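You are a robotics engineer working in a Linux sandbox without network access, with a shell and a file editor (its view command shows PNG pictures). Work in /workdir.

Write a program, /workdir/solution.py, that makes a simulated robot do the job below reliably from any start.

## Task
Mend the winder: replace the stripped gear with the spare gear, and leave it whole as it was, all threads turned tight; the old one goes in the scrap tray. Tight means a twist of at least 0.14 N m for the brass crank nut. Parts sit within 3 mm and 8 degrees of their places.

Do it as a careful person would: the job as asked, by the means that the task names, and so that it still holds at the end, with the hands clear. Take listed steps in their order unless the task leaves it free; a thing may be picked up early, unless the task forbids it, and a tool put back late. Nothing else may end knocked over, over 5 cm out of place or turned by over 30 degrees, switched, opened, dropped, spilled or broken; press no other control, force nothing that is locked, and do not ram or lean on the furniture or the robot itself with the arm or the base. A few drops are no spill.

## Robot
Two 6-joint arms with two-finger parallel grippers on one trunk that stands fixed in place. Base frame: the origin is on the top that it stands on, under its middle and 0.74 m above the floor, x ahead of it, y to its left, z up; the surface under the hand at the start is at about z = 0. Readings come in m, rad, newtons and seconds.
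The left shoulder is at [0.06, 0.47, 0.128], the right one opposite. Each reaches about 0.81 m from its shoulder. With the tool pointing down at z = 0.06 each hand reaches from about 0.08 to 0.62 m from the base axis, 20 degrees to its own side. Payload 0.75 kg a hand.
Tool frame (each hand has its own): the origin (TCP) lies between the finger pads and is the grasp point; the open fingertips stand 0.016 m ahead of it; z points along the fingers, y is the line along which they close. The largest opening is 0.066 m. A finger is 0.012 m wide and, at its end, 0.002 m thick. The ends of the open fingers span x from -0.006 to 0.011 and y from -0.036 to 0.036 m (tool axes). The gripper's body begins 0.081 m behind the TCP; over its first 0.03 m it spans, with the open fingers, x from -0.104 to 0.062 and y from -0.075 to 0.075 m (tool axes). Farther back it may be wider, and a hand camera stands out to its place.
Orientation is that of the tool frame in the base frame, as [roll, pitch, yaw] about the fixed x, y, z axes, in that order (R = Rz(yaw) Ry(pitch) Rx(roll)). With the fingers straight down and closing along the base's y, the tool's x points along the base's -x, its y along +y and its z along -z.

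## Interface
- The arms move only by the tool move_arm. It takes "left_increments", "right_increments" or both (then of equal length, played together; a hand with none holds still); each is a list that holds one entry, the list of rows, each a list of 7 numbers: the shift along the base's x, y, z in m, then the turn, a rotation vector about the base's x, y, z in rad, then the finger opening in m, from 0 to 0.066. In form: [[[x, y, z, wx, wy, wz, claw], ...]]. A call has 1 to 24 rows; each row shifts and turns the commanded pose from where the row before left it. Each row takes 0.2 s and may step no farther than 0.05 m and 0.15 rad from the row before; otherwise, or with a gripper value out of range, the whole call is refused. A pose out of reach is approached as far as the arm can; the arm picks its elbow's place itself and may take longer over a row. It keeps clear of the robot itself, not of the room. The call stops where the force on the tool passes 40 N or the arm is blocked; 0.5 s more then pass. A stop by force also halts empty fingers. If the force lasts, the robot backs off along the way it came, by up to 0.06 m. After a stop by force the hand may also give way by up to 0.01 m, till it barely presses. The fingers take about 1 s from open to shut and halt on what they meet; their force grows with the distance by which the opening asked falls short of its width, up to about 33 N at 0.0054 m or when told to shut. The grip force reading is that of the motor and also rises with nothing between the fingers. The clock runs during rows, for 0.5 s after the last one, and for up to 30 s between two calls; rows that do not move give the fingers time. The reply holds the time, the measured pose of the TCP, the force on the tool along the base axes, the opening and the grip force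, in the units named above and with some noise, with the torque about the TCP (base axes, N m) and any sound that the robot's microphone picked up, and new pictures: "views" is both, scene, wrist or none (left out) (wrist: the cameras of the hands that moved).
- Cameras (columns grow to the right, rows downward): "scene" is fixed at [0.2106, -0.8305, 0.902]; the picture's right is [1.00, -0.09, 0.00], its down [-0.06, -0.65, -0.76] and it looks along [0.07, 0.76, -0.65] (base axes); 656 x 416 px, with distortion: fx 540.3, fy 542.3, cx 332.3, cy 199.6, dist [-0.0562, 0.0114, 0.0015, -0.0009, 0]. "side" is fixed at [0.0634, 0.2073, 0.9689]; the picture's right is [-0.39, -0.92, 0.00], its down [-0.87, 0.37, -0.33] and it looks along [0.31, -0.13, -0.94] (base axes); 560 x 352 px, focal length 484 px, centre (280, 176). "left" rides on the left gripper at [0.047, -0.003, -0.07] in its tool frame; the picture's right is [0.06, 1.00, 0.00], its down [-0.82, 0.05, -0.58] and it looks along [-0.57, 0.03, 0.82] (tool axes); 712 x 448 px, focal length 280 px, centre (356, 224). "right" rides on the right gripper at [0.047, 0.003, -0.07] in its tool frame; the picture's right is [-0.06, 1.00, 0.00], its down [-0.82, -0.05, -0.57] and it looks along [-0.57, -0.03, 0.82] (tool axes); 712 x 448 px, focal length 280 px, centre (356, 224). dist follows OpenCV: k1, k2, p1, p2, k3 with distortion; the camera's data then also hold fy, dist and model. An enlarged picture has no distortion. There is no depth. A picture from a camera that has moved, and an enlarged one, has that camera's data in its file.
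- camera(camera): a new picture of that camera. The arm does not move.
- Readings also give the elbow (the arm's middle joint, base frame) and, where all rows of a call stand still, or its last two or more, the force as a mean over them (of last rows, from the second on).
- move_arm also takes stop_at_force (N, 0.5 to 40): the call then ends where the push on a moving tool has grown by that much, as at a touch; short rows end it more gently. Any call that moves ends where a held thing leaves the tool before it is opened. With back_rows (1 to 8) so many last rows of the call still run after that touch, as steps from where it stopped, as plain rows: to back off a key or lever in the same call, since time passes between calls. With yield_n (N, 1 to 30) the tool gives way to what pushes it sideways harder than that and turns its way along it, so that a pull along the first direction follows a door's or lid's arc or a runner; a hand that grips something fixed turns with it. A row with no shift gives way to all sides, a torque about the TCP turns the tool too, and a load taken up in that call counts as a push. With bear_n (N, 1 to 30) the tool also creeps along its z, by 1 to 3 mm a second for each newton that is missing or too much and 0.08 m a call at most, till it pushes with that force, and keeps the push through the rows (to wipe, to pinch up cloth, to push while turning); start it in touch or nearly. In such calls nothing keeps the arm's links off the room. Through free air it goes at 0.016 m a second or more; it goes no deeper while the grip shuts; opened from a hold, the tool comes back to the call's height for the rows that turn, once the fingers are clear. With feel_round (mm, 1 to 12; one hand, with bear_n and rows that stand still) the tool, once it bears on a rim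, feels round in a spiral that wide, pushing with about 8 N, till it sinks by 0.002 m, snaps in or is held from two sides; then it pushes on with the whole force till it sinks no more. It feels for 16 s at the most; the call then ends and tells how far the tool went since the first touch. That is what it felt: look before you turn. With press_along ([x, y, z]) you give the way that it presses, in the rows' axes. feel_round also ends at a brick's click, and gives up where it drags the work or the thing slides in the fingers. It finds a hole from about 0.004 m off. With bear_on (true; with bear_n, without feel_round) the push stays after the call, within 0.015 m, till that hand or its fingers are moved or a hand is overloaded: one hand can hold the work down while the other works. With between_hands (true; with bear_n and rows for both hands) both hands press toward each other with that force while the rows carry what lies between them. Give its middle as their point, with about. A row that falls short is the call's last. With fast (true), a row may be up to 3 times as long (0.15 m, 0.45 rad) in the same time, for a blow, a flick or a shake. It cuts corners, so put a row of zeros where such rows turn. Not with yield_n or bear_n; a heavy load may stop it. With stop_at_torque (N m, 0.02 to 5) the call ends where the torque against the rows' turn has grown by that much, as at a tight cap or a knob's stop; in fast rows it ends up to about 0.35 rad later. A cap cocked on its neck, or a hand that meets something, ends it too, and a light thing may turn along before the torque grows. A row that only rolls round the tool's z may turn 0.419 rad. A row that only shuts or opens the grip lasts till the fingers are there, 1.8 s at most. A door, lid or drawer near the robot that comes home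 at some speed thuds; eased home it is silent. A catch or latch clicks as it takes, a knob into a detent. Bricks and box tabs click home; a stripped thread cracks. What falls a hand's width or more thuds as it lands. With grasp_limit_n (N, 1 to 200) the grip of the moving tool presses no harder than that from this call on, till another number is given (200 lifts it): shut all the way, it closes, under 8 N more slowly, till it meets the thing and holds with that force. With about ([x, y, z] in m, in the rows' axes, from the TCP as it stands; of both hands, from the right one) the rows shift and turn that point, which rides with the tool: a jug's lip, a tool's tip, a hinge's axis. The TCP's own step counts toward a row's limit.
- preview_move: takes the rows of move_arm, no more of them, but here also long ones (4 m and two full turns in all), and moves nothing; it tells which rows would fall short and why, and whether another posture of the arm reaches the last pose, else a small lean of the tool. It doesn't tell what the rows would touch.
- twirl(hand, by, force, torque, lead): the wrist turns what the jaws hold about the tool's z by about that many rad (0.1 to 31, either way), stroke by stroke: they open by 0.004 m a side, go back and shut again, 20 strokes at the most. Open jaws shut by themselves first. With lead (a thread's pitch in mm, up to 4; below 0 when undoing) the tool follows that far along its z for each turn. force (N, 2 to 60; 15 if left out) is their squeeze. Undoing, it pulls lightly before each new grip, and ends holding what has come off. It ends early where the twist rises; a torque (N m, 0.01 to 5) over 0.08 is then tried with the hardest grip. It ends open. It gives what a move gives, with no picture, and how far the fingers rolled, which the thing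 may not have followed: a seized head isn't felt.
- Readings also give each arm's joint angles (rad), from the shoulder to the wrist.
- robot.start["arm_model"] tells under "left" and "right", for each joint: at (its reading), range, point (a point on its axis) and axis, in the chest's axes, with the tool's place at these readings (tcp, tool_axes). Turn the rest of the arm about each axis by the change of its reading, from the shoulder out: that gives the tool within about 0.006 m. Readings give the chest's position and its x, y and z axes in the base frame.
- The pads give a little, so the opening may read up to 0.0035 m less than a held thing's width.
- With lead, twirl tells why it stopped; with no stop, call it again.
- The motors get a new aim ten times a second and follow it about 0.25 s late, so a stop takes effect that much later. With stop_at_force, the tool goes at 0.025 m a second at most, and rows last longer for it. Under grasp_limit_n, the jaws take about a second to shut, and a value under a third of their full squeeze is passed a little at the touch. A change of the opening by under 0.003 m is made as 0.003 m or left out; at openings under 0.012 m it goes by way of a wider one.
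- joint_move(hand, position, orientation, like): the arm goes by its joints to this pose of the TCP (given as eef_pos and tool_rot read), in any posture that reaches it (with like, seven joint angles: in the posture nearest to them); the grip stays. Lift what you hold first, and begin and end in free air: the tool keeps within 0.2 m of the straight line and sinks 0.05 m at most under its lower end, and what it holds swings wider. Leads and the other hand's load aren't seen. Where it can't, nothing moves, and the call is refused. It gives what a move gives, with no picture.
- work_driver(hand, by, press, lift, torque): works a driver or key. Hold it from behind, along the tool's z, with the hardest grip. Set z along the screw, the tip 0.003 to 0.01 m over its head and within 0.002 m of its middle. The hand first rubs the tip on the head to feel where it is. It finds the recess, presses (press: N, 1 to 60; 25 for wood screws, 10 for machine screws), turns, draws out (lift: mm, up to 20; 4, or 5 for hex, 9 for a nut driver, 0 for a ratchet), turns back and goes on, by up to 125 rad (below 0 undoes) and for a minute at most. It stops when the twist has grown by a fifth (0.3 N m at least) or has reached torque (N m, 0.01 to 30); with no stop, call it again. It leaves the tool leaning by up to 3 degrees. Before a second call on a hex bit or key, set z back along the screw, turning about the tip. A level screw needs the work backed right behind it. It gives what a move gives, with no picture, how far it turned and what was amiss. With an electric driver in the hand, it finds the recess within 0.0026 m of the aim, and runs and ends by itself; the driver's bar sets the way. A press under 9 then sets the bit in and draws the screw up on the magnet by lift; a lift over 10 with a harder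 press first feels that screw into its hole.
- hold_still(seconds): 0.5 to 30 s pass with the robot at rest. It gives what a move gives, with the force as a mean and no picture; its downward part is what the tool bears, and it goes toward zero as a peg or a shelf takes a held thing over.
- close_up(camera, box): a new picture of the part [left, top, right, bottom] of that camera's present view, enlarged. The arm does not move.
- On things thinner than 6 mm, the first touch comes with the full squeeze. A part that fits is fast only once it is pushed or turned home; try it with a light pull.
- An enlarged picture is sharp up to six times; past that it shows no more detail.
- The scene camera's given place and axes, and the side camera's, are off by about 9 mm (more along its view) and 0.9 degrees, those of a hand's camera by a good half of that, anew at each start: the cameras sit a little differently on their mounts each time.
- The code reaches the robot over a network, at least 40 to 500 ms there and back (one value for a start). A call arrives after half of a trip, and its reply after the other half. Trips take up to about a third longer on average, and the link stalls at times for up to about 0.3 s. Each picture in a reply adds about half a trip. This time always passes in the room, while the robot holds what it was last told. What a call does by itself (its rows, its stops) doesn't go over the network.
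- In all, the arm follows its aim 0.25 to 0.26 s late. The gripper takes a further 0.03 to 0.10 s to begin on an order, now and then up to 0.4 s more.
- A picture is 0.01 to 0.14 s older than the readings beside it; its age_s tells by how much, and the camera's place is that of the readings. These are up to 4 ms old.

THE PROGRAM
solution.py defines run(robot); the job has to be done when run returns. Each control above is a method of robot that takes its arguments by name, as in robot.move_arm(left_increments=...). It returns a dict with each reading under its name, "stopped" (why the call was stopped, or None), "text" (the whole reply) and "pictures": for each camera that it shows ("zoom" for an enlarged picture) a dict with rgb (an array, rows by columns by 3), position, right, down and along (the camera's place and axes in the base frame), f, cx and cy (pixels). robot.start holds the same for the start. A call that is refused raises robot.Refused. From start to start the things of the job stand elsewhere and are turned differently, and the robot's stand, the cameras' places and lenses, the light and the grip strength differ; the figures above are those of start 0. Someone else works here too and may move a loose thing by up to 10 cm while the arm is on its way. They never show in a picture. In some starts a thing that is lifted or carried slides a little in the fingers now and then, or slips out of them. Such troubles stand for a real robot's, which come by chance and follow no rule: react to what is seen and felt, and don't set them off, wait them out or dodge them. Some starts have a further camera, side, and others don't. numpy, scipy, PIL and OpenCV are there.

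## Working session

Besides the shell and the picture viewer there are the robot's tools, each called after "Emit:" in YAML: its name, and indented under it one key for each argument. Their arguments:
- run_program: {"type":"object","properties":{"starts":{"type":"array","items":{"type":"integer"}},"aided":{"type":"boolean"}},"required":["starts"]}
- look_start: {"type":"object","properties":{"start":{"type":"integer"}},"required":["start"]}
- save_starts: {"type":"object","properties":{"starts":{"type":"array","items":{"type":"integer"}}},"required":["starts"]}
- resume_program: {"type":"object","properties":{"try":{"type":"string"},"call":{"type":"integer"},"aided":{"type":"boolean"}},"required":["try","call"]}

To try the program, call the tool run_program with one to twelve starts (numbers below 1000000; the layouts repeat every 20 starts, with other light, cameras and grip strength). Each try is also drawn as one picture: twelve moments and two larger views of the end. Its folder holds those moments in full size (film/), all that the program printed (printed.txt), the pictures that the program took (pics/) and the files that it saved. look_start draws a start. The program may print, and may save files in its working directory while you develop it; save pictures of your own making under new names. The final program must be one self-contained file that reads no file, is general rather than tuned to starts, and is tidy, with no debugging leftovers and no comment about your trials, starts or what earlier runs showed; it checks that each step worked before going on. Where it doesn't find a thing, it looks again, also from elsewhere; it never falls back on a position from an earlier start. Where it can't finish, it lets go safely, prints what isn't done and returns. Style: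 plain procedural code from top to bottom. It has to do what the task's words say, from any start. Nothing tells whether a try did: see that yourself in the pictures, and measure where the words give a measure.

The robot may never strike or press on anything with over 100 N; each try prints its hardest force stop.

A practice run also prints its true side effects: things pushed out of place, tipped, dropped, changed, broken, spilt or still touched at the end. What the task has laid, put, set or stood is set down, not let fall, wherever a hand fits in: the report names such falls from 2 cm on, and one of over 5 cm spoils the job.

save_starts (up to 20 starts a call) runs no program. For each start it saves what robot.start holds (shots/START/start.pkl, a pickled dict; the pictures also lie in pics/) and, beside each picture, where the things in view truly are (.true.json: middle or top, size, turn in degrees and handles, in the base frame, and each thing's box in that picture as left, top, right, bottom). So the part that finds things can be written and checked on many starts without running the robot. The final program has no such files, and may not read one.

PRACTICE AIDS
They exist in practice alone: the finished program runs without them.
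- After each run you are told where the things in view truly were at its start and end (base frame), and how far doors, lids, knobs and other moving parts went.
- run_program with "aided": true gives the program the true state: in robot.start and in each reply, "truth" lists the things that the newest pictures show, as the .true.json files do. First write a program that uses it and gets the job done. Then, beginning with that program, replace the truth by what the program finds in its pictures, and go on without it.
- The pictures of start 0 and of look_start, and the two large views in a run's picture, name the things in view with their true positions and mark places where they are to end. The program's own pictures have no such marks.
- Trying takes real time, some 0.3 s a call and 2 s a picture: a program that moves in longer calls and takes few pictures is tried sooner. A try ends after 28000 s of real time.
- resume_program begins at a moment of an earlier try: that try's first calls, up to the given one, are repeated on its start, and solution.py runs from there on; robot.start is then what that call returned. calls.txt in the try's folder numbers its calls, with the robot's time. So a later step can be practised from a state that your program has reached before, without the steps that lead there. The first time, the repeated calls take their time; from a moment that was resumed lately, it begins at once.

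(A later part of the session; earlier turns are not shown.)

```bash
cd /workdir/dev; cat p1_geom.py p2_arm.py
```

```text
import itertools
from types import SimpleNamespace as Record

import cv2
import numpy as np
from scipy.ndimage import gaussian_filter, map_coordinates
from scipy.spatial.transform import Rotation


class Failed(Exception):
    """A step that cannot be completed."""


class Mishap(Exception):
    """A step that went wrong and can be tried again."""


# ---------------------------------------------------------------- geometry

UP = np.array([0.0, 0.0, 1.0])


def turn(rotvec):
    return Rotation.from_rotvec(rotvec).as_matrix()


def pose(rot, pos):
    T = np.eye(4)
    T[:3, :3], T[:3, 3] = rot, pos
    return T


def upright(x=0.0, y=0.0, z=0.0, yaw=0.0):
    return pose(turn(UP * yaw), [x, y, z])


def inv(T):
    return pose(T[:3, :3].T, -T[:3, :3].T @ T[:3, 3])


def apply(T, points):
    return np.asarray(points) @ T[:3, :3].T + T[:3, 3]


def apply_each(poses, points):
    return np.einsum('nab,mb->nma', poses[:, :3, :3], points) + poses[:, None, :3, 3]


def gap(A, B):
    """The shift and the turn that take pose B to pose A."""
    return np.r_[A[:3, 3] - B[:3, 3], Rotation.from_matrix(A[:3, :3] @ B[:3, :3].T).as_rotvec()]


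def moved(T, step):
    return pose(turn(step[3:]) @ T[:3, :3], T[:3, 3] + step[:3])


def raised(T, dz):
    return pose(T[:3, :3], T[:3, 3] + UP * dz)


def yaw_of(T):
    return np.arctan2(T[1, 0], T[0, 0])


def tilt_of(T):
    return np.arccos(np.clip(T[2, 2], -1, 1))


def wrap(angle, period=2 * np.pi):
    return (angle + period / 2) % period - period / 2


def norm(v):
    return float(np.linalg.norm(v))


def unit(v):
    return v / np.maximum(np.linalg.norm(v, axis=-1, keepdims=True), 1e-12)


def fingers_down(point, heading, lean=0.0):
    """A hand pose with the fingers down and the hand's camera looking toward the heading."""
    return pose(Rotation.from_euler('xyz', [np.pi, lean, np.pi + heading]).as_matrix(), point)


def heading_of(hand_pose):
    return np.arctan2(-hand_pose[..., 0, 1], hand_pose[..., 1, 1])


# ---------------------------------------------------------------- pictures

def given_pose(picture):
    u, _, vt = np.linalg.svd(np.column_stack([picture[k] for k in ('right', 'down', 'along')]))
    return pose(u @ vt, picture['position'])


def make_view(picture, T, opening=None, grip=None):
    """A picture without distortion, with its camera's pose and, for a hand camera, the fingers' pose in it."""
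    rgb, f = np.asarray(picture['rgb']), picture['f']
    centre = np.array([picture['cx'], picture['cy']]) - 0.5
    if picture.get('dist') is not None:
        lens = np.array([[f, 0, centre[0]], [0, picture.get('fy', f), centre[1]], [0, 0, 1]])
        ideal = np.array([[f, 0, centre[0]], [0, f, centre[1]], [0, 0, 1]])
        rgb = cv2.undistort(rgb, lens, np.asarray(picture['dist'], float), None, ideal)
    return Record(rgb=rgb, soft=cv2.GaussianBlur(rgb.astype(np.float32), (0, 0), 0.8), f=f, centre=centre,
                  T=T, opening=opening, grip=grip, exact=False)


def project(view, points):
    c = apply(inv(view.T), points)
    return view.centre + view.f * c[..., :2] / np.maximum(c[..., 2:], 1e-3)


def rays(view, pixels):
    """Directions, in the camera's frame, of the rays through these pixels."""
    pixels = np.atleast_2d(pixels)
    return np.column_stack([(pixels - view.centre) / view.f, np.ones(len(pixels))])


def on_mat(view, pixels):
    d = rays(view, pixels) @ view.T[:3, :3].T
    return view.T[:3, 3] - d * (view.T[2, 3] / np.minimum(d[:, 2], -1e-3))[:, None]


def sample(image, pixels):
    flat = pixels.reshape(-1, 2)
    values = [map_coordinates(image[..., c], [flat[:, 1], flat[:, 0]], order=1, mode='nearest') for c in range(3)]
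    return np.stack(values, -1).reshape(pixels.shape[:-1] + (3,))


def inside(view, pixels, margin=0):
    h, w = view.rgb.shape[:2]
    return np.all((pixels >= margin) & (pixels <= np.array([w, h]) - 1 - margin), axis=-1)


# ---------------------------------------------------------------- the camera's true pose, from the mat's grid

GRID = 0.05


def is_mat(colours):
    r, g, b = colours[..., 0], colours[..., 1], colours[..., 2]
    return (g > 1.08 * r + 2) & (g > 1.05 * b) & (g > 45)


def grid_marks(view):
    """Rays to points on the mat's thin lines, and the lines' directions in the picture."""
    mat = is_mat(cv2.GaussianBlur(view.soft, (0, 0), 1.3)).astype(np.uint8)
    mat = cv2.erode(mat, np.ones((9, 9), np.uint8), borderValue=0) > 0
    if mat.sum() < 2000:
        return np.zeros((0, 3)), np.zeros((0, 3))
    grey = cv2.GaussianBlur(np.log(view.soft @ np.float32([0.45, 0.35, 0.2]) + 10), (0, 0), 1.15)
    gy, gx = np.gradient(grey)
    gxy, gxx = np.gradient(gx)
    gyy = np.gradient(gy, axis=0)
    angle = 0.5 * np.arctan2(-2 * cv2.GaussianBlur(gxy, (0, 0), 2), cv2.GaussianBlur(gyy - gxx, (0, 0), 2))
    nx, ny = np.cos(angle), np.sin(angle)
    bend = -(gxx * nx * nx + 2 * gxy * nx * ny + gyy * ny * ny)
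    off = (gx * nx + gy * ny) / np.maximum(bend, 1e-9)
    keep = mat & (bend > max(4.5 * np.median(np.abs(bend[mat])), 0.0015))
    keep &= (np.abs(off * nx) < 0.55) & (np.abs(off * ny) < 0.55)
    _, label, stats, _ = cv2.connectedComponentsWithStats(keep.astype(np.uint8))
    keep &= (stats[:, cv2.CC_STAT_AREA] >= 8)[label]
    y, x = np.nonzero(keep)
    nx, ny, off = nx[keep], ny[keep], off[keep]
    return rays(view, np.column_stack([x + off * nx, y + off * ny])), np.column_stack([-ny, nx, 0 * nx])


def marks_on_mat(T, marks, along):
    """Where the marks lie on the mat, the axis (0 or 1) on which each one's line is fixed, and which are usable."""
    d, t = marks @ T[:3, :3].T, along @ T[:3, :3].T
    fall = np.minimum(d[:, 2], -0.25)
    points = T[:3, 3] - d * (T[2, 3] / fall)[:, None]
    t = np.abs(unit(t - d * (t[:, 2] / fall)[:, None]))
    return points, (t[:, 0] > t[:, 1]).astype(int), (d[:, 2] < -0.25) & (t[:, :2].min(1) < 0.3)


def grid_search(guess, marks, along, phase):
    """A rough camera pose: the turn from the lines' directions, height and place from their spacing."""
    rot, planes, rows = guess[:3, :3], unit(np.cross(marks, along)), np.arange(len(marks))
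    for scale in (0.12, 0.08, 0.05, 0.04, 0.03, 0.03):
        normals = planes @ rot.T
        axis = np.argmin(np.abs(normals[:, :2]), 1)
        miss, J = normals[rows, axis], np.cross(normals, np.eye(3)[axis])
        weight = 1 / (1 + (miss / scale) ** 2) ** 2
        rot = turn(-np.linalg.solve(J.T @ (J * weight[:, None]) + np.eye(3), J.T @ (weight * miss))) @ rot
    few = slice(None, None, max(1, len(marks) // 500))
    heights = guess[2, 3] + np.arange(-0.03, 0.031, 0.002)
    best, found = -1, guess
    for a in np.radians([-2, -1, 0, 1, 2]):
        for b in np.radians([-2, -1, 0, 1, 2]):
            trial = turn([a, b, 0]) @ rot
            points, axis, ok = marks_on_mat(pose(trial, UP), marks[few], along[few])
            ok &= np.hypot(points[:, 0], points[:, 1]) < 1.6
            waves = np.array([np.exp(2j * np.pi / GRID * np.outer(heights, points[ok & (axis == k), k])).sum(1)
                              for k in (0, 1)])
            i = np.argmax(np.abs(waves).sum(0))
            if np.abs(waves[:, i]).sum() > best:
                best = np.abs(waves[:, i]).sum()
                xy = phase - np.angle(waves[:, i]) * GRID / (2 * np.pi)
                found = pose(trial, [*(guess[:2, 3] + wrap(xy - guess[:2, 3], GRID)), heights[i]])
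    return found


def grid_fit(view, T, marks, along, phase):
    """The camera pose that lays the marks on the grid, the weight of that fit and the share of marks that fit."""
    rows = np.arange(len(marks))
    for scale in (4, 3, 2, 1.5, 1, 0.7, 0.7, 0.5):
        points, axis, ok = marks_on_mat(T, marks, along)
        points[rows, axis] -= wrap(points[rows, axis] - phase[axis], GRID)
        line, d = np.eye(3)[1 - axis], marks @ T[:3, :3].T
        normals = np.cross(points - T[:3, 3], line)
        pixels = view.f / np.linalg.norm((normals @ T[:3, :3])[:, :2], axis=1)
        miss = pixels * np.sum(normals * d, 1)
        J = pixels[:, None] * np.column_stack([np.cross(d, line), np.cross(d, normals)])
        weight = ok / (1 + (miss / scale) ** 2) ** 2
        info = J.T @ (J * weight[:, None]) + np.diag([1e4] * 3 + [1e3] * 3)
        T = moved(T, -np.linalg.solve(info, J.T @ (weight * miss)))
    return T, info, np.mean(ok & (np.abs(miss) < 1))


def grid_pose(view, phase):
    """The camera's true pose near view.T and its covariance, or None where too little of the grid shows."""
    marks, along = grid_marks(view)
    if len(marks) < 150:
        return None
    T, info, share = grid_fit(view, view.T, marks, along, phase)
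    if share < 0.7:
        other = grid_fit(view, grid_search(view.T, marks, along, phase), marks, along, phase)
        if other[2] > share + 0.05:
            T, info, share = other
    T[:2, 3] = view.T[:2, 3] + wrap(T[:2, 3] - view.T[:2, 3], GRID)
    return (T, 2.0 * np.linalg.inv(info)) if share > 0.5 else None


# ---------------------------------------------------------------- the fingers in a hand camera's picture
# The grip frame has the tool's axes and lies on the last joint's axis, level with the very ends of the fingers.

FINGER = np.array([[0.0138, 0.0160, -0.03], [0.0083, 0.0015, 0], [0.0083, -0.0001, 0],
                   [-0.0017, -0.0001, 0], [-0.0124, 0.0029, -0.03]])


def finger_outline(opening, side):
    return (FINGER + [0, opening / 2, 0]) * [1, side, 1]


def behind_fingers(view, pixels, margin=2.5):
    hidden = np.zeros(pixels.shape[:-1], bool)
    if view.grip is not None:
        for side in (-1, 1):
            outline = project(view, apply(view.T @ view.grip, finger_outline(view.opening, side)))
            within = np.ones_like(hidden)
            for a, b in zip(outline[:-1], outline[1:]):
                within &= (pixels - a) @ unit(np.array([b[1] - a[1], a[0] - b[0]])) * side > -margin
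            hidden |= within
    return hidden


def peak(response, reach):
    """The offset and height of the highest point in each row, for rows sampled every half pixel."""
    rows = np.arange(len(response))
    i = np.clip(np.argmax(response, 1), 1, response.shape[1] - 2)
    a, b, c = response[rows, i - 1], response[rows, i], response[rows, i + 1]
    offset = (i + np.clip(0.5 * (a - c) / np.minimum(a - 2 * b + c, -1e-6), -1, 1)) / 2 - reach
    return offset, np.where((b >= a) & (b >= c), b, 0)


def slopes(view, pixels, normals, reach):
    """The change of colour along each normal, every half pixel from -reach to reach."""
    steps = np.arange(-2 * reach - 1, 2 * reach + 2) / 2
    profile = sample(view.soft, pixels[:, None] + steps[:, None] * normals[:, None])
    return profile[:, 2:] - profile[:, :-2]


def edge_normals(view, points, tangents):
    pixels = project(view, points)
    along = unit(project(view, points + 1e-4 * tangents) - pixels)
    return pixels, np.column_stack([-along[:, 1], along[:, 0]])


def edge_rows(view, points, normals, centre):
    """How far each point moves along its normal in the picture, for a shift and a turn about the centre."""
    c = apply(inv(view.T), points)
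    push = np.column_stack([normals, -np.sum(normals * c[:, :2], 1) / c[:, 2]]) * (view.f / c[:, 2:])
    push = push @ view.T[:3, :3].T
    return np.column_stack([push, np.cross(points - centre, push)])


def fit_grip(views, nominal):
    """The grip frame in the camera's frame, from the fingers' dark outline, and the share of it that fits."""
    def outline(view):
        points, tangents = [], []
        for side in (-1, 1):
            corners = finger_outline(view.opening, side)
            for a, b, count in zip(corners[:-1], corners[1:], (30, 1, 14, 30)):
                points.append(a + np.outer(np.linspace(0, 1, count + 2)[1:-1], b - a))
                tangents.append(np.tile(unit(b - a) * side, (count, 1)))
        return np.vstack(points), np.vstack(tangents)

    def contrast(grip):
        total = 0
        for view, (points, tangents) in zip(views, outlines):
            pixels, normals = edge_normals(view, apply(grip, points), tangents @ grip[:3, :3].T)
            light = sample(view.soft, np.stack([pixels + 4 * normals, pixels - 4 * normals])).max(-1)
            total += np.clip(light[0] - light[1], -60, 60).sum()
        return total

    views = [Record(**{**vars(view), 'T': np.eye(4)}) for view in views]
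    outlines = [outline(view) for view in views]
    across, deep = np.arange(-0.016, 0.0161, 0.002), np.arange(-0.024, 0.0241, 0.006)
    grip = max((pose(nominal[:3, :3], nominal[:3, 3] + [x, y, z]) for x in across for y in across for z in deep),
               key=contrast)
    firm = np.diag(1 / np.array([0.01] * 3 + [0.01] * 3) ** 2)
    for reach in (10, 10, 6, 4, 3, 3, 2):
        info, pull, fits = firm.copy(), firm @ gap(nominal, grip), []
        for view, (points, tangents) in zip(views, outlines):
            points = apply(grip, points)
            pixels, normals = edge_normals(view, points, tangents @ grip[:3, :3].T)
            offset, strength = peak(slopes(view, pixels, normals, reach).mean(-1), reach)
            weight = (strength > 5) * inside(view, pixels, 2) / (1 + (4 * offset / reach) ** 2) ** 2
            J = edge_rows(view, points, normals, grip[:3, 3])
            info, pull = info + J.T @ (J * weight[:, None]), pull + J.T @ (weight * offset)
            fits.append((strength > 5) & (np.abs(offset) < 0.8))
        grip = moved(grip, np.linalg.solve(info, pull))
    return grip, np.mean(np.concatenate(fits))
from p1_geom import *
from dbg import note, keep, mm, checkpoint, stat
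#---8<---

# ---------------------------------------------------------------- the arms
# The motors' readings are some millimetres and degrees off. Every hand picture that shows the grid refines a
# linear model of that error. Each joint sags under the arm's weight and stops short of its command by its
# friction; the commands make up for both, and end in the middle of the friction's band, where nothing creeps.

JOINTS = [0, 1, 3, 4, 5, 6]
TIP = upright(0.0, 0.0, 0.016)
WIDE = 0.066
WRIST = 0.216
LINK = 0.303
LONGEST = 0.592
FRICTION = np.array([2.8, 10, 4.3, 2.3, 3.8, 3.3]) * 1e-3
SCATTER = np.array([0.6] * 3 + [2.0] * 3) * 1e-3
SAG = np.array([0, 0.052, 0.02, 0, 0, 0])
ERROR_SIZE = np.array([0.025] * 6 + [0.002] * 3 + [0.01] * 3 + [0.008] * 3 + [0.008] * 3 + [0.04] * 4)
ERROR_DRIFT = np.array([0] * 6 + [1e-4] * 3 + [4e-4] * 3 + [0] * 10)


def tool_reading(reply, name):
    return pose(Rotation.from_euler('xyz', reply[name + '_tool_rot']).as_matrix(), reply[name + '_eef_pos'])


def make_arm(robot, name, mat):
    start = robot.start
    model, chest = start['arm_model'][name], pose(np.transpose(start['chest axes']), start['chest position'])
    tool = pose(chest[:3, :3] @ np.transpose(model['tool_axes']), apply(chest, model['tcp']))
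    arm = Record(robot=robot, name=name, mat=mat, zero=np.array(model['at'])[JOINTS], zero_tool=tool,
                 limits=np.array(model['range'])[JOINTS], points=apply(chest, model['point'])[JOINTS],
                 axes=unit(np.array(model['axis'])[JOINTS] @ chest[:3, :3].T),
                 claw=WIDE, error=np.zeros(len(ERROR_SIZE)), sightings=[], held=None, hold=None, width=0.0,
                 mount=inv(tool_reading(start, name)) @ given_pose(start['pictures'][name]))
    take_readings(arm, start)
    arm.command = chain(arm, at_rest(arm, arm.q))[0]
    return arm


def chain(arm, q):
    """The tool's pose as read at these joint angles, and each joint's place and axis."""
    T, points, axes = np.eye(4), [], []
    for point, axis, rot in zip(arm.points, arm.axes, turn(arm.axes * (q - arm.zero)[:, None])):
        points.append(apply(T, point))
        axes.append(T[:3, :3] @ axis)
        T = T @ pose(rot, point - rot @ point)
    return T @ arm.zero_tool, np.array(points), np.array(axes)


def jacobian(points, axes, at):
    return np.vstack([np.cross(axes, at - points).T, axes.T])


def at_rest(arm, q):
    """The joint command under which the arm would rest at q if it had no friction."""
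    _, points, axes = chain(arm, q)
    return q - SAG * np.sum(np.cross(points[4] - points, -UP) * axes, 1)


def friction_at(arm, q):
    """How far each joint stops short of its command; that grows with its load."""
    return FRICTION + 0.4 * np.abs(at_rest(arm, q) - q)


def error_terms(T, points, axes):
    """How the grip's pose answers to joint offsets, the hand's and the stand's seat, and the links' sag."""
    J, rot, none = jacobian(points, axes, T[:3, 3]), T[:3, :3], np.zeros((3, 3))
    lever = np.sum(np.cross((points[4] + T[:3, 3]) / 2 - points, -UP) * axes, 1)
    return np.hstack([J, np.block([[rot, none], [none, rot]]), np.eye(6)[:, :3],
                      jacobian(np.zeros((3, 3)), np.eye(3), T[:3, 3]), (J * lever)[:, 1:5]])


def true_grip(arm, q):
    T, points, axes = chain(arm, q)
    T = T @ TIP
    return moved(T, error_terms(T, points, axes) @ arm.error), points, axes


def solve_joints(arm, goal, q, forward=true_grip):
    """Joint angles near q that bring the grip (or, with forward=chain, the tool as read) to the goal."""
    for _ in range(60):
        T, points, axes = forward(arm, q)
        miss, J = gap(goal, T), jacobian(points, axes, T[:3, 3])
        if np.abs(miss).max() < 2e-5:
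            break
        step = np.linalg.solve(J.T @ J + 1e-5 * np.eye(6), J.T @ miss)
        q = q + step * min(1.0, 0.3 / np.abs(step).max())
    return q


def take_readings(arm, reply):
    arm.q = solve_joints(arm, tool_reading(reply, arm.name), np.array(reply[arm.name + '_joint angles'])[JOINTS], chain)
    arm.opening = reply[arm.name + '_grip_width']


def grip_pose(arm):
    return true_grip(arm, arm.q)[0]


def learn_error(arm, q, camera, covariance):
    T, points, axes = chain(arm, q)
    T, seen = T @ TIP, camera @ arm.grip
    lever = np.eye(6)
    lever[:3, 3:] = np.cross(np.eye(3), seen[:3, 3] - camera[:3, 3]).T
    noise = lever @ covariance @ lever.T + np.diag([1.5e-4] * 3 + [8e-4] * 3) ** 2
    terms, doubt = error_terms(T, points, axes), arm.doubt + np.diag(ERROR_DRIFT ** 2)
    spread, news = terms @ doubt @ terms.T + noise, gap(seen, T) - terms @ arm.error
    if news @ np.linalg.solve(spread, news) > 400:
        arm.doubt = doubt + np.diag(10 * ERROR_DRIFT) ** 2
        return False
    gain = doubt @ terms.T @ np.linalg.inv(spread)
    arm.error, arm.doubt = arm.error + gain @ news, doubt - gain @ terms @ doubt
    return True


def hand_view(arm, reply):
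    """The hand camera's picture in a reply, with the camera's true pose."""
    picture = reply['pictures'][arm.name]
    view = make_view(picture, grip_pose(arm) @ inv(arm.grip), arm.opening, arm.grip)
    found = grid_pose(view, arm.mat.phase)
    if found is not None:
        arm.sightings.append((arm.q, *found))
        if learn_error(arm, arm.q, *found):
            sharp = np.diag(found[1])[:3].max() < 3e-4 ** 2
            view.T, view.exact = found[0] if sharp else grip_pose(arm) @ inv(arm.grip), True
    view.given = given_pose(picture)
    return view


def look(arm):
    view = hand_view(arm, send(arm, [arm.command], views='wrist'))
    if arm.held is not None:
        arm.held.T = view.T @ arm.grip @ arm.hold
    keep(view)  #DEV
    return view


def enlarge(arm, view, point, size):
    """An enlarged picture of what lies within size of the point, the hand not having moved since the view."""
    h, w = view.rgb.shape[:2]
    half = np.array([w / h, 1.0]) * np.clip(view.f * size / apply(inv(view.T), point)[2], h / 12, h / 2.2)
    middle = np.clip(project(view, point), half, np.array([w, h]) - half)
    box = [int(round(v)) for v in np.r_[middle - half, middle + half]]
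    picture = arm.robot.close_up(camera=arm.name, box=box)['pictures']['zoom']
    return keep(make_view(picture, view.T @ inv(view.given) @ given_pose(picture), view.opening, view.grip))  #DEV
    return make_view(picture, view.T @ inv(view.given) @ given_pose(picture), view.opening, view.grip)


def send(arm, commands, claws=None, **options):
    """Play these commanded tool poses, one a row."""
    claws = [arm.claw] * len(commands) if claws is None else claws
    rows, previous = [], arm.command
    for command, claw in zip(commands, claws):
        step = gap(command, previous)
        rolling = norm(step[:3]) < 1e-6 and norm(np.cross(step[3:], command[:3, 2])) < 1e-4
        parts = int(max(norm(step[:3]) / 0.048, norm(step[3:]) / (0.41 if rolling else 0.145))) + 1
        for left in range(parts, 0, -1):
            row = (step / parts if rolling else gap(command, arm.command) / left)
            row = np.r_[row[:3].round(4), row[3:].round(3)]
            rows.append([*map(float, row), float(np.clip(claw, 0, WIDE))])
            arm.command = moved(arm.command, row)
        previous = command
    arm.claw = claws[-1]
    for first in range(0, len(rows), 24):
        reply = arm.robot.move_arm(**{arm.name + '_increments': [rows[first:first + 24]]}, **options)
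        take_readings(arm, reply)
        if reply['stopped']:
            arm.command = tool_reading(reply, arm.name)
            if 'stop_at_torque' in options and 'torque' in reply['stopped']:
                return reply
            raise Mishap(f'the {arm.name} arm was stopped: {reply["stopped"]}')
        if arm.held is not None and arm.opening < arm.width - 0.005:
            raise Mishap(f'the {arm.held.name} has left the fingers')
    return reply


def span(arm, T):
    """How far the wrist lies from the shoulder in this grip pose, or in each of these."""
    return np.linalg.norm(T[..., :3, 3] - WRIST * T[..., :3, 2] - arm.points[1], axis=-1)


def bearing(arm, T):
    return np.arctan2(T[..., 1, 3] - arm.points[1][1], T[..., 0, 3] - arm.points[1][0])


def twist(arm, T):
    """The last joint's turn in this grip pose."""
    return wrap(heading_of(T) - bearing(arm, T))


def within_reach(arm, T):
    """The pose, leaning outward if the arm would be too short for it."""
    axis = np.cross(T[:3, 3] - arm.points[1], UP)
    for lean in np.arange(0, 0.7, 0.004):
        leaning = pose(turn(unit(axis) * lean) @ T[:3, :3], T[:3, 3])
        if span(arm, leaning) < LONGEST:
            return leaning
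    raise Failed(f'the {arm.name} arm cannot reach {T[:3, 3].round(2)}')


def line_of_poses(arm, start, goal, step):
    """Poses along the straight line to the goal, turning the way that the last joint allows."""
    spin = wrap(bearing(arm, goal) - bearing(arm, start)) + twist(arm, goal) - twist(arm, start)
    rest = gap(goal, pose(turn(UP * spin) @ start[:3, :3], start[:3, 3]))
    count = int(max(norm(rest[:3]) / step, (abs(spin) + norm(rest[3:])) / min(0.13, 12 * step))) + 1
    return np.array([pose(turn(UP * spin * (s - 1)) @ turn(rest[3:] * s) @ turn(UP * spin) @ start[:3, :3],
                          start[:3, 3] + s * rest[:3]) for s in np.arange(1, count + 1) / count])


def follow(arm, path, learn=True, relax=True, dwell=1, least=0.001, **options):
    """Take the joints along the path, and from where they end learn how far the command has drifted."""
    mark, way, orders = path[0], np.zeros(6), []
    for i, q in enumerate(path[1:]):
        ahead = path[min(i + 3, len(path) - 1)] - mark
        going = np.abs(ahead) > least
        way = np.where(going, np.sign(ahead), way)
        if i == 0:
            orders.append(at_rest(arm, mark) + way * friction_at(arm, mark))
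        mark = np.where(going, q, mark)
        orders.append(at_rest(arm, mark) + way * friction_at(arm, mark))
    orders += orders[-1:] * dwell + [at_rest(arm, mark)] * relax
    reply = send(arm, [chain(arm, order)[0] for order in orders], **options)
    stat(arm, path, mark, way, learn, relax, dwell)  #DEV
    if learn:
        miss, went = arm.q - mark, (arm.q - path[0]) * way
        band = np.where(way == 0, friction_at(arm, mark), 0)
        drift = np.where((way == 0) | (went > 0.002), 0.5, 0.8) * (miss - np.clip(miss, -band, band))
        arm.command = chain(arm, orders[-1] + drift)[0]
    return reply


def move(arm, goal, step=0.025, **options):
    """Take the grip straight to the goal, by at most step a row."""
    path = [arm.q]
    for T in line_of_poses(arm, grip_pose(arm), goal, step):
        path.append(solve_joints(arm, within_reach(arm, T), path[-1]))
    return follow(arm, np.array(path), **options)


def settle(arm, goal, across=0.0006, angle=0.015):
    """Bring the grip about this near to the goal, stirring as few joints as will do."""
    goal = within_reach(arm, goal)
    for attempt in range(12):
        allowed = np.array([across, across, 0.001] + [angle] * 3) * (1 + 0.12 * max(attempt - 2, 0))
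        T, points, axes = true_grip(arm, arm.q)
        miss, J = gap(goal, T) / allowed, jacobian(points, axes, T[:3, 3])
        if max(norm(miss[:2]), abs(miss[2]), norm(miss[3:])) < 1:
            break
        if attempt and T[2, 3] > goal[2, 3] + 0.005:
            raise Mishap(f'something is in the way of the {arm.name} hand')
        scatter, best = np.linalg.solve(J, np.diag(SCATTER)), None
        for used in map(np.array, itertools.product((False, True), repeat=6)):
            A = J * used / allowed[:, None]
            change = np.linalg.solve(A.T @ A + np.eye(6), A.T @ miss)
            left = np.abs(miss - A @ change)
            cost = np.sum((A @ scatter) ** 2) + np.sum(left ** 2) + 60 * np.sum(np.maximum(left - 0.55, 0))
            if used.any() and (best is None or cost < best[0]):
                best = cost, change
        follow(arm, np.array([arm.q, arm.q + best[1]]), least=1e-5)
    note('  settled', attempt, mm(gap(grip_pose(arm), goal)))  #DEV


def swing(arm, q, dz):
    """The joint angles after the shoulder alone has raised the grip by dz."""
    T, points, axes = true_grip(arm, q)
    return q + np.eye(6)[1] * dz / jacobian(points, axes, T[:3, 3])[2, 1]


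def over(arm, goal, height):
    """The pose from which the shoulder alone lowers the grip by height to the goal."""
    return true_grip(arm, swing(arm, solve_joints(arm, within_reach(arm, goal), arm.q), height))[0]


def dip(arm, angle=0.022):
    """Lower the grip by the shoulder alone, which presses gently and straight; tells whether it went."""
    before, step = arm.q, unit(swing(arm, arm.q, -0.01) - arm.q) * angle
    follow(arm, np.linspace(before, before + step, 4), learn=False, least=1e-5)
    note('  dip', angle, round((arm.q - before) @ step / angle ** 2, 2), round(grip_pose(arm)[2, 3] * 1e3, 1))  #DEV
    return (arm.q - before) @ step > 0.3 * angle ** 2


def set_fingers(arm, opening, **options):
    return send(arm, [arm.command] * 2, [opening] * 2, **options)


def find_fingers(arm, views):
    """Find the fingers in these views of the hand's camera, and learn the arm's error anew."""
    arm.grip, share = fit_grip(views, inv(arm.mount) @ TIP)
    note('fingers', arm.name, round(share, 2), mm(gap(arm.grip, inv(arm.mount) @ TIP)))  #DEV
    arm.error, arm.doubt = np.zeros(len(ERROR_SIZE)), np.diag(ERROR_SIZE ** 2)
    for sighting in arm.sightings:
        learn_error(arm, *sighting)
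    for view in views:
        view.grip = arm.grip
    return share


def calibrate_hands(arms):
    """Find each hand's fingers in its camera, and tie the mat's grid to the base frame."""
    waves = np.zeros(2, complex)
    for arm in arms:
        picture = arm.robot.start['pictures'][arm.name]
        find_fingers(arm, [make_view(picture, np.eye(4), arm.opening)])
        view = make_view(picture, grip_pose(arm) @ inv(arm.grip))
        found = grid_pose(view, np.zeros(2))
        if found is not None:
            waves += np.exp(2j * np.pi / GRID * gap(grip_pose(arm), found[0] @ arm.grip)[:2])
    arms[0].mat.phase = np.angle(waves) * GRID / (2 * np.pi)
    return [hand_view(arm, arm.robot.start) for arm in arms]
```

```bash
cd /workdir/dev; cat p3_model.py p4_parts.py
```

```text
from p2_arm import *
#---8<---

# ---------------------------------------------------------------- fitting shapes to pictures
# A thing is a list of solids (blocks and drums, in millimetres) with a pose. A solid's edges are sought by
# their change of 'colour', by 'any' change where it is shiny, or not at all; rough is the size of its teeth.

COLOURS = {'mat': (95, 150, 115), 'wood': (215, 195, 160), 'red': (195, 55, 50), 'white': (225, 220, 210),
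           'black': (50, 47, 47), 'brass': (190, 145, 35), 'hole': (45, 35, 25), 'steel': (150, 148, 145),
           'felt': (150, 142, 145), 'blue': (160, 185, 215), 'amber': (220, 165, 85), 'shade': (110, 100, 90)}


def block(colour, x0, x1, y0, y1, z0, z1, edges='colour', rough=0.0):
    return Record(round=False, colour=colour, edges=edges, rough=rough / 1000,
                  size=np.array([x0, x1, y0, y1, z0, z1]) / 1000)


def drum(colour, x, y, r0, r1, z0, z1, edges='colour', rough=0.0):
    return Record(round=True, colour=colour, edges=edges, rough=rough / 1000,
                  size=np.array([x, y, r0, r1, z0, z1]) / 1000)


def footprint(solid, spacing):
    """Points round a solid's lower rim, in their order."""
    if solid.round:
        x, y, r0, r1, z0, _ = solid.size
        a = np.linspace(0, 2 * np.pi, max(8, int(7 * r0 / spacing)), endpoint=False)
        return np.column_stack([x + max(r0, r1) * np.cos(a), y + max(r0, r1) * np.sin(a), 0 * a + z0])
    x0, x1, y0, y1, z0, _ = solid.size
    corners = np.array([[x1, y1, z0], [x0, y1, z0], [x0, y0, z0], [x1, y0, z0]])
    return np.vstack([np.linspace(a, b, int(norm(b - a) / spacing) + 1, endpoint=False)
                      for a, b in zip(corners, np.roll(corners, -1, 0))])


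def rims(solid, spacing=0.012):
    low = footprint(solid, spacing)
    return np.vstack([low, low + UP * (solid.size[5] - solid.size[4])])


def part_points(item):
    return np.vstack([rims(solid) for solid in item.solids] + [np.zeros((1, 3))])


def bounds(item):
    """The thing's middle in its own frame, and how far it reaches from there."""
    points = part_points(item)
    middle = (points.min(0) + points.max(0)) / 2
    return middle, np.linalg.norm(points - middle, axis=1).max()


def palette_of(things):
    return np.array([COLOURS[solid.colour] for item in things for solid in item.solids] + [COLOURS['mat']], float)


def shift_group(group, T):
    """Give the first thing this pose, and take the others along."""
    change = T @ np.linalg.inv(group[0].T)
    for item in group:
        item.T = change @ item.T


def distance_to(solid, eye, d):
    """How far along each ray the solid begins, in its own frame."""
    with np.errstate(divide='ignore', invalid='ignore'):
        if not solid.round:
            ends = (solid.size.reshape(3, 2).T[:, None] - eye) / d
            near, far = ends.min(0).max(1), ends.max(0).min(1)
            return np.where((near < far) & (near > 0), near, np.inf)
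        x, y, r0, r1, z0, z1 = solid.size
        o, taper = eye[:2] - [x, y], (r1 - r0) / (z1 - z0)
        r, dr = r0 + taper * (eye[2] - z0), taper * d[:, 2]
        a, b = np.sum(d[:, :2] ** 2, 1) - dr ** 2, d[:, :2] @ o - r * dr
        wall = (-b - np.sqrt(b * b - a * (o @ o - r * r))) / a
        height = eye[2] + wall * d[:, 2]
        best = np.where((height > z0) & (height < z1) & (wall > 0), wall, np.inf)
        for z, radius in ((z0, r0), (z1, r1)):
            t = (z - eye[2]) / d[:, 2]
            on_lid = (np.linalg.norm(o + t[:, None] * d[:, :2], axis=1) < radius) & (t > 0)
            best = np.where(on_lid, np.minimum(best, t), best)
        return best


def cast(view, things, pixels):
    """For each pixel, the number of the solid that shows there (the last number is the mat), and its depth."""
    d, depths = rays(view, pixels), []
    for item in things:
        camera = inv(item.T) @ view.T
        depths += [distance_to(solid, camera[:3, 3], d @ camera[:3, :3].T) for solid in item.solids]
    depths = np.array(depths + [np.full(len(d), 99.0)])
    return depths.argmin(0), depths.min(0)


def outline_of(solid, eye, spacing):
    """Points along a solid's edges, with the edges' directions."""
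    points, tangents, lines = [], [], []
    if solid.round:
        x, y, r0, r1, z0, z1 = solid.size
        for r, z in ((r0, z0), (r1, z1))[int(z1 - z0 < 2e-4):]:
            count = max(12, int(2 * np.pi * r / spacing))
            a = np.arange(count) * 2 * np.pi / count
            points.append(np.column_stack([x + r * np.cos(a), y + r * np.sin(a), 0 * a + z]))
            tangents.append(np.column_stack([-np.sin(a), np.cos(a), 0 * a]))
        graze = (r0 + (r1 - r0) * (eye[2] - z0) / (z1 - z0)) / max(np.hypot(eye[0] - x, eye[1] - y), 1e-6)
        if abs(graze) < 0.98:
            for a in np.arctan2(eye[1] - y, eye[0] - x) + np.array([-1, 1]) * np.arccos(graze):
                lines.append([[x + r * np.cos(a), y + r * np.sin(a), z] for r, z in ((r0, z0), (r1, z1))])
    else:
        corners = np.stack(np.meshgrid(*solid.size.reshape(3, 2), indexing='ij'), -1).reshape(8, 3)
        lines = [[corners[i], corners[i + k]] for k in (1, 2, 4) for i in range(8) if not i & k]
    for a, b in np.array(lines).reshape(-1, 2, 3):
        count = int(norm(b - a) / spacing)
        points.append(a + np.outer((np.arange(count) + 1) / (count + 1), b - a))
        tangents.append(np.tile(unit(b - a), (count, 1)))
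    return np.vstack(points), np.vstack(tangents)


def expected_edges(view, group, others):
    """The group's edges that should show in the view, in its first thing's frame, with the change across each."""
    things = list(group) + list(others)
    solids = [solid for item in things for solid in item.solids]
    rows, number = [], 0
    for item in group:
        eye = apply(inv(item.T), view.T[:3, 3])
        for solid in item.solids:
            if solid.edges:
                points, tangents = outline_of(solid, eye, max(4 * norm(eye - UP * solid.size[5]) / view.f, 0.0006))
                rows.append(np.column_stack([apply(item.T, points), tangents @ item.T[:3, :3].T, [number] * len(points)]))
            number += 1
    rows = np.vstack(rows)
    pixels, normals = edge_normals(view, rows[:, :3], rows[:, 3:6])
    depth = apply(inv(view.T), rows[:, :3])[:, 2]
    keep = inside(view, pixels, 2) & (depth > 0.02) & ~behind_fingers(view, pixels)
    rows, pixels, normals, depth = rows[keep], pixels[keep], normals[keep], depth[keep]
    owner, palette = rows[:, 6].astype(int), palette_of(things)
    shown, depths = cast(view, things, np.vstack([pixels + k * normals for k in (0.3, -0.3, 2, -2)]))
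    shown, depths = shown.reshape(4, -1), depths.reshape(4, -1)
    keep = ((shown[0] == owner) != (shown[1] == owner)) & (depths[:2].min(0) > depth - 0.004)
    keep &= np.all(palette[shown[:2]] == palette[shown[2:]], axis=(0, 2))
    change = palette[shown[0]] - palette[shown[1]]
    change -= 0.55 * change.mean(1, keepdims=True)
    shiny = np.array([solid.edges == 'any' for solid in solids])[owner]
    keep &= (np.linalg.norm(change, axis=1) > 30) | shiny
    back = inv(group[0].T)
    return Record(points=apply(back, rows[keep, :3]), tangents=rows[keep, 3:6] @ back[:3, :3].T, owner=owner[keep],
                  change=unit(change[keep]), shiny=shiny[keep], rough=np.array([s.rough for s in solids])[owner[keep]])


def match_edges(view, edges, T, reach):
    """Each edge point's place and normal, how far along that the picture's edge lies, and how sure that is."""
    points = apply(T, edges.points)
    pixels, normals = edge_normals(view, points, edges.tangents @ T[:3, :3].T)
    limit = reach + edges.rough * view.f / apply(inv(view.T), points)[:, 2]
    span = int(limit.max())
    slope = slopes(view, pixels, normals, span)
    response = np.where(edges.shiny[:, None], 0.6 * np.linalg.norm(slope, axis=2), np.einsum('nkc,nc->nk', slope, edges.change))
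    away = np.abs(np.linspace(-span, span, response.shape[1])) / limit[:, None]
    offset, strength = peak(response * np.exp(-0.35 * away ** 2 * (reach > 3)) * (away < 1.01), span)
    return points, normals, offset, np.clip((strength - 2) / 6, 0, 1)


RESTING = np.array([0.02, 0.02, 1e-5, 1e-5, 1e-5, 0.5])


def fit_shape(views, group, others=(), slack=RESTING, within=0.006, prior=None):
    """Move the group till its edges lie on those in the views; gives the share of its edges that were found.

    slack is how far it may lie from the prior pose, in shifts and turns, or the covariance of these."""
    lead = group[0]
    prior = lead.T.copy() if prior is None else prior
    firm = np.linalg.inv(slack) if np.ndim(slack) == 2 else np.diag(1 / np.asarray(slack) ** 2)
    for stage, part in enumerate((1, 1, 0.7, 0.5, 0.3, 0.2, 0.1, 0.05, 0.05)):
        if stage % 2 == 0:
            expected = [expected_edges(view, group, others) for view in views]
        info, pull, found = firm.copy(), firm @ gap(prior, lead.T), [np.zeros(8)]
        for view, edges in zip(views, expected):
            if len(edges.points):
                scale = view.f / norm(view.T[:3, 3] - apply(lead.T, edges.points.mean(0)))
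                reach = int(np.clip(part * within * scale, 3, 30))
                points, normals, offset, sure = match_edges(view, edges, lead.T, reach)
                sharp = max(0.35 * reach, 1.5e-4 * scale) + 2 * edges.rough * scale
                weight = sure / (1 + (offset / sharp) ** 2) ** 2 / (4 * sharp ** 2)
                J = edge_rows(view, points, normals, lead.T[:3, 3])
                info, pull = info + J.T @ (J * weight[:, None]), pull + J.T @ (weight * offset)
                found.append(sure * (np.abs(offset) < max(1.3, 5e-4 * scale) + edges.rough * scale))
        shift_group(group, moved(lead.T, np.linalg.solve(info, pull)))
    return float(np.mean(np.concatenate(found)))


def search(views, group, middle, radius, count=4):
    """The likeliest poses, with their scores, within radius of middle and at the group's present height."""
    lead = group[0]
    turns = [0.0] if all(solid.round for solid in lead.solids) else np.arange(36) * np.pi / 18
    size = max(norm(footprint(solid, 0.01)[0, :2]) for solid in lead.solids)
    cell = float(np.clip(size / 14, 0.0015, 0.006))
    sky = Record(T=pose(np.diag([1.0, -1, -1]), lead.T[:3, 3] + 5 * UP), f=20 / (2.5 * cell), centre=np.array([500, 500]),
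                 rgb=np.zeros((1000, 1000, 0)), grip=None)
    edges = expected_edges(sky, group, [])
    points = apply(lead.T, edges.points) - [*lead.T[:2, 3], 0]
    normals = np.cross(edges.tangents @ lead.T[:3, :3].T, UP) * 1.3 * cell
    usable = np.flatnonzero(edges.change.any(1) & (np.linalg.norm(normals, axis=1) > cell))
    n, pad = int(radius / cell), int(np.abs(points[:, :2]).max() * 1.5 / cell) + 4
    steps = np.arange(-n - pad, n + pad + 1) * cell
    ground = np.stack(np.meshgrid(middle[0] + steps, middle[1] + steps, [0.0], indexing='ij'), -1)[:, :, 0]
    total, seen = np.zeros((2, len(turns), 2 * n + 1, 2 * n + 1), np.float32)
    for view in views:
        layers = {}
        for i in usable:
            key = (round(points[i, 2], 3), *edges.change[i].round(1))
            if key not in layers:
                pixels = project(view, ground + UP * key[0]).astype(np.float32)
                layer = cv2.remap(view.soft @ np.float32(key[1:]) / 30, pixels[..., 0], pixels[..., 1], cv2.INTER_LINEAR)
                layers[key] = np.where(inside(view, pixels) & ~behind_fingers(view, pixels), layer, np.float32('nan'))
            probes = np.einsum('kab,sb->ksa', turn(np.outer(turns, UP)), [points[i] + normals[i], points[i] - normals[i]])
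            for k, pair in enumerate(np.rint(probes[..., :2] / cell).astype(int) + pad):
                a, b = (layers[key][u:u + 2 * n + 1, v:v + 2 * n + 1] for u, v in pair)
                step = a - b
                seen[k] += step == step
                total[k] += np.fmax(np.minimum(step, 1), -1) + (step != step)
    score, places = total / (seen + 0.7 * len(usable)), []
    for _ in range(count):
        k, u, v = np.unravel_index(np.argmax(score), score.shape)
        T = pose(turn(UP * turns[k]) @ lead.T[:3, :3], ground[u + pad, v + pad] + UP * lead.T[2, 3])
        places.append((float(score[k, u, v]), T))
        near = np.abs(wrap(np.asarray(turns) - turns[k])) < 0.6
        score[near, max(u - 5, 0):u + 6, max(v - 5, 0):v + 6] = -1
    return places, 2 * cell


def find_shape(views, group, others, middle, radius):
    """Put the group where it fits the views best; gives the share of its edges that were found."""
    places, within = search(views, group, middle, radius)
    fits = []
    for score, T in places:
        shift_group(group, T)
        share = fit_shape(views, group, others, RESTING, within + 0.002)
        fits.append((share * score, share, group[0].T))
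    _, share, T = max(fits, key=lambda fit: fit[0])
    shift_group(group, T)
    return share


# ---------------------------------------------------------------- finding a part however it lies

FREE = np.array([0.01] * 3 + [0.3] * 3)


def unlike(colours, others):
    """How far colours lie apart, light and shade counting little."""
    r, g, b = np.moveaxis(np.log((colours + 25.0) / (others + 25.0)), -1, 0)
    return np.sqrt((r - g) ** 2 + (b - g) ** 2 + 0.018 * (r + g + b) ** 2)


def evidence(view, item, others, pixels):
    """How much better each solid's colour suits each pixel than its surroundings' does, and how deep one sees there."""
    width = min(int(2.5 * bounds(item)[1] * view.f / view.T[2, 3]), 120)
    seen, around = sample(view.soft, pixels), sample(cv2.medianBlur(view.rgb, 2 * width + 1), pixels)
    shown, depth = cast(view, others, pixels)
    plain = np.minimum(np.minimum(unlike(seen, around), unlike(seen, palette_of(others)[shown])), 0.4 * ~is_mat(seen))
    own = unlike(seen, palette_of([item])[:-1, None])
    clear = (depth + 0.025) * (inside(view, pixels) & ~behind_fingers(view, pixels))
    return np.maximum((plain - own) / (plain + own + 0.05), -0.3), clear


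def likely_places(views, item, others, points, chances):
    """Those of a grid of points where the views agree best that something has the part's colours."""
    total, count, size = 0, 2, bounds(item)[1]
    for view in views:
        rows, columns = np.mgrid[:view.rgb.shape[0]:2, :view.rgb.shape[1]:2]
        votes, clear = evidence(view, item, others, np.column_stack([columns.ravel(), rows.ravel()]))
        votes, pixels = np.maximum(votes[0], 0.4 * votes.max(0)), project(view, points)
        i = np.ravel_multi_index(np.rint(pixels.T[::-1] / 2).astype(int), rows.shape, 'clip').T
        shown = inside(view, pixels) & (apply(inv(view.T), points)[..., 2] < clear[i])
        total, count = total + shown * votes[i], count + shown
    score, places = chances * gaussian_filter(np.maximum(total / count, 0), min(size / 0.015, 3), mode='constant'), []
    for _ in range(3):
        places.append(points.reshape(-1, 3)[np.argmax(score)])
        note('  place', (places[-1] * 1e3).round(), score.max().round(3))  #DEV
        score[np.linalg.norm(points[..., :2] - places[-1][:2], axis=-1) < 1.5 * size] = 0
    return places


def likely_poses(views, item, others, place):
    """Poses near the place in which the part covers the most pixels of its colours, the best first."""
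    def tried(T):
        item.T, score = T @ upright(*-middle), 0
        for view, pixels, votes, clear in patches:
            shown, depth = cast(view, [item], pixels)
            score += votes[shown % len(votes), np.arange(len(shown))] @ (depth < np.minimum(clear, 9))
        return Record(T=T, score=score + 1e4 * min(apply(item.T, points)[:, 2].min(), 0))

    (middle, size), points, patches, chance = bounds(item), part_points(item), [], np.random.default_rng(0)
    for view in views:
        half = view.f * (size + 0.015) / norm(place - view.T[:3, 3])
        pixels = project(view, place) + half * (np.mgrid[:30, :30].reshape(2, -1).T / 14.5 - 1)
        patches.append((view, pixels, *evidence(view, item, others, pixels)))
    trials = [tried(pose(rot, place + chance.normal(size=3) * size / 6)) for rot in Rotation.random(800, 0).as_matrix()]
    for count, stride in ((50, 1.0), (20, 0.8), (12, 0.5), (8, 0.25)):
        trials = sorted(trials, key=lambda trial: -trial.score)[:count]
        for i in list(range(count)) * 40:
            step = chance.normal(size=6) * stride * np.repeat([size / 6, 0.3], 3) * (chance.random(6) < 0.6)
            trials[i] = max(trials[i], tried(moved(trials[i].T, step)), key=lambda trial: trial.score)
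    note('  poses', [(round(t.score), mm(t.T)) for t in sorted(trials, key=lambda trial: -trial.score)[:3]])  #DEV
    return [trial.T @ upright(*-middle) for trial in trials]


def best_fit(views, item, others, poses, slack, within):
    """Fit the part from each of these poses and keep the best fit; gives the share of its edges that were found."""
    fits = []
    for item.T in poses:
        fits.append((fit_shape(views, [item], others, slack, within), item.T))
    note('  fits', [(round(s, 2), mm(T)) for s, T in sorted(fits, key=lambda fit: -fit[0])[:3]])  #DEV
    share, item.T = max(fits, key=lambda fit: fit[0])
    return share
from p3_model import *
#---8<---

# ---------------------------------------------------------------- the winder's parts and the trays
# Each part's frame lies in the middle of its underside; the winder's x runs from the cone toward the crank.
# seat: the part's place on the winder (x, z). grasp: the point taken, in its frame. headings: the hand's turns
# that suit it. symmetry: the turn after which it fits again. opening, width: of the fingers, open and on it.
# entries: heights over its seat where it meets a pin or a shank. stem: the middle (x, z) and the width of a
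# round piece by which it can be taken when it has toppled.

ROUND = np.arange(12) * np.pi / 6


def thing(name, solids, **facts):
    return Record(name=name, solids=solids, T=np.eye(4), place=None, **facts)


def part(name, solids, seat, grasp, headings, symmetry, opening, width, entries, stem):
    return thing(name, solids, seat=upright(seat[0] / 1000, 0, seat[1] / 1000), grasp=np.array(grasp) / 1000,
                 headings=headings, symmetry=symmetry, opening=opening / 1000, width=width / 1000,
                 entries=np.array(entries) / 1000, stem=np.array(stem) / 1000)


def middle_gear(name, colour):
    solids = [drum(colour, 0, 0, 21, 21, 0, 10, rough=1.5), drum(colour, 0, 0, 8.6, 8.6, 10, 16, edges=None),
              drum('shade', 0, 0, 4.33, 4.33, 16, 16.05), drum('shade', 0, 0, 4.33, 4.33, -0.05, 0)]
    return part(name, solids, (-7.5, 16), (0, 0, 2.2), ROUND, np.pi / 6, 55, 40.7, [16], (0, 5, 40.7))


def shafted_gear(name, x, radius, top):
    solids = [drum('black', 0, 0, radius, radius, 0, 10, rough=1.5), drum('black', 0, 0, 10, 10, 10, 35.5),
              block('black', -6.7, 6.7, -6.7, 6.7, 35.5, top)]
    return thing(name, solids, seat=upright(x / 1000, 0, 0.016))


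def make_things():
    base = [block('wood', -102.1, 102.1, -55.1, 55.1, 4, 13.4), block('wood', -99, 99, -52, 52, 13.4, 16, edges=None),
            drum('steel', 50, 0, 4, 4, 16, 78, edges='any'), drum('steel', 50, 0, 4, 3, 78, 80, edges='any'),
            drum('steel', -7.5, 0, 3.8, 2, 16, 31.8, edges=None), drum('steel', -92, 45, 2, 2, 16, 90, edges=None),
            drum('steel', -95, 42, 9, 9, 90, 107, edges=None)]
    cover = [block('red', -65.8, 94.2, -43, 43, 0, 20.3), block('red', -5.3, 6.7, -21.5, 21.5, 20.3, 34),
             drum('black', 50, 0, 10.7, 10.7, 20.3, 20.35), drum('black', -43.6, 0, 10.7, 10.7, 20.3, 20.35)]
    cone = [drum('white', 0, 0, 38, 38, 0.3, 2.5), drum('white', 0, 0, 19.5, 19.5, 2.5, 11),
            drum('white', 0, 0, 19.5, 13.8, 11, 89.2), drum('shade', 0, 0, 9.9, 9.9, 89.2, 89.25)]
    crank = [drum('red', 0, 0, 13.8, 13.8, 0.2, 15.8), block('red', 10, 41, -7.9, 7.9, 0.2, 9.2),
             drum('black', 35, 0, 8.8, 8.8, 14.5, 36.2), drum('black', 35, 0, 5, 5, 9.2, 14.5, edges=None),
             block('black', -7.25, 7.25, -7.25, 7.25, 15.8, 15.85, edges='any')]
    nut = [drum('brass', 0, 0, 14.7, 14.7, 3.9, 14.5, edges=None), drum('brass', 0, 0, 14.7, 14.7, 14.5, 14.6, 'any', 0.4),
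           drum('hole', 0, 0, 4.2, 4.2, 14.6, 14.65, edges='any')]
    return Record(
        base=thing('winder', base), large=shafted_gear('large gear', 50, 35.5, 52), pinion=shafted_gear('pinion', -43.6, 15, 50),
        old=middle_gear('stripped gear', 'amber'), spare=middle_gear('spare gear', 'white'),
        cover=part('cover', cover, (0, 16.1), (0.7, 0, 23), [np.pi / 2, -np.pi / 2], 2 * np.pi, 28, 11.1, [35, 18], ()),
        cone=part('cone', cone, (-43.6, 52.2), (0, 0, 63), ROUND, 2 * np.pi, 50, 29.7, [14], (0, 62, 30.5)),
        crank=part('crank', crank, (50, 52.3), (0, 0, 3.2), [0.0, np.pi], 2 * np.pi, 40, 25.8, [16], (35, 27, 16.5)),
        nut=part('nut', nut, (50, 76.6), (0, 0, 4), ROUND, np.pi / 6, 38, 28.3, [3.4], (0, 9.2, 28.3)),
        scrap=thing('scrap tray', [block('black', -64.7, 64.7, -49.3, 49.3, 21.2, 25.2, rough=0.6),
                                   block('black', -62.6, 62.6, -47.1, 47.1, 0, 21.2, rough=0.6)]),
        tray=thing('blue tray', [block('blue', -130, 130, -150, 150, 9.6, 12.2)]))
```

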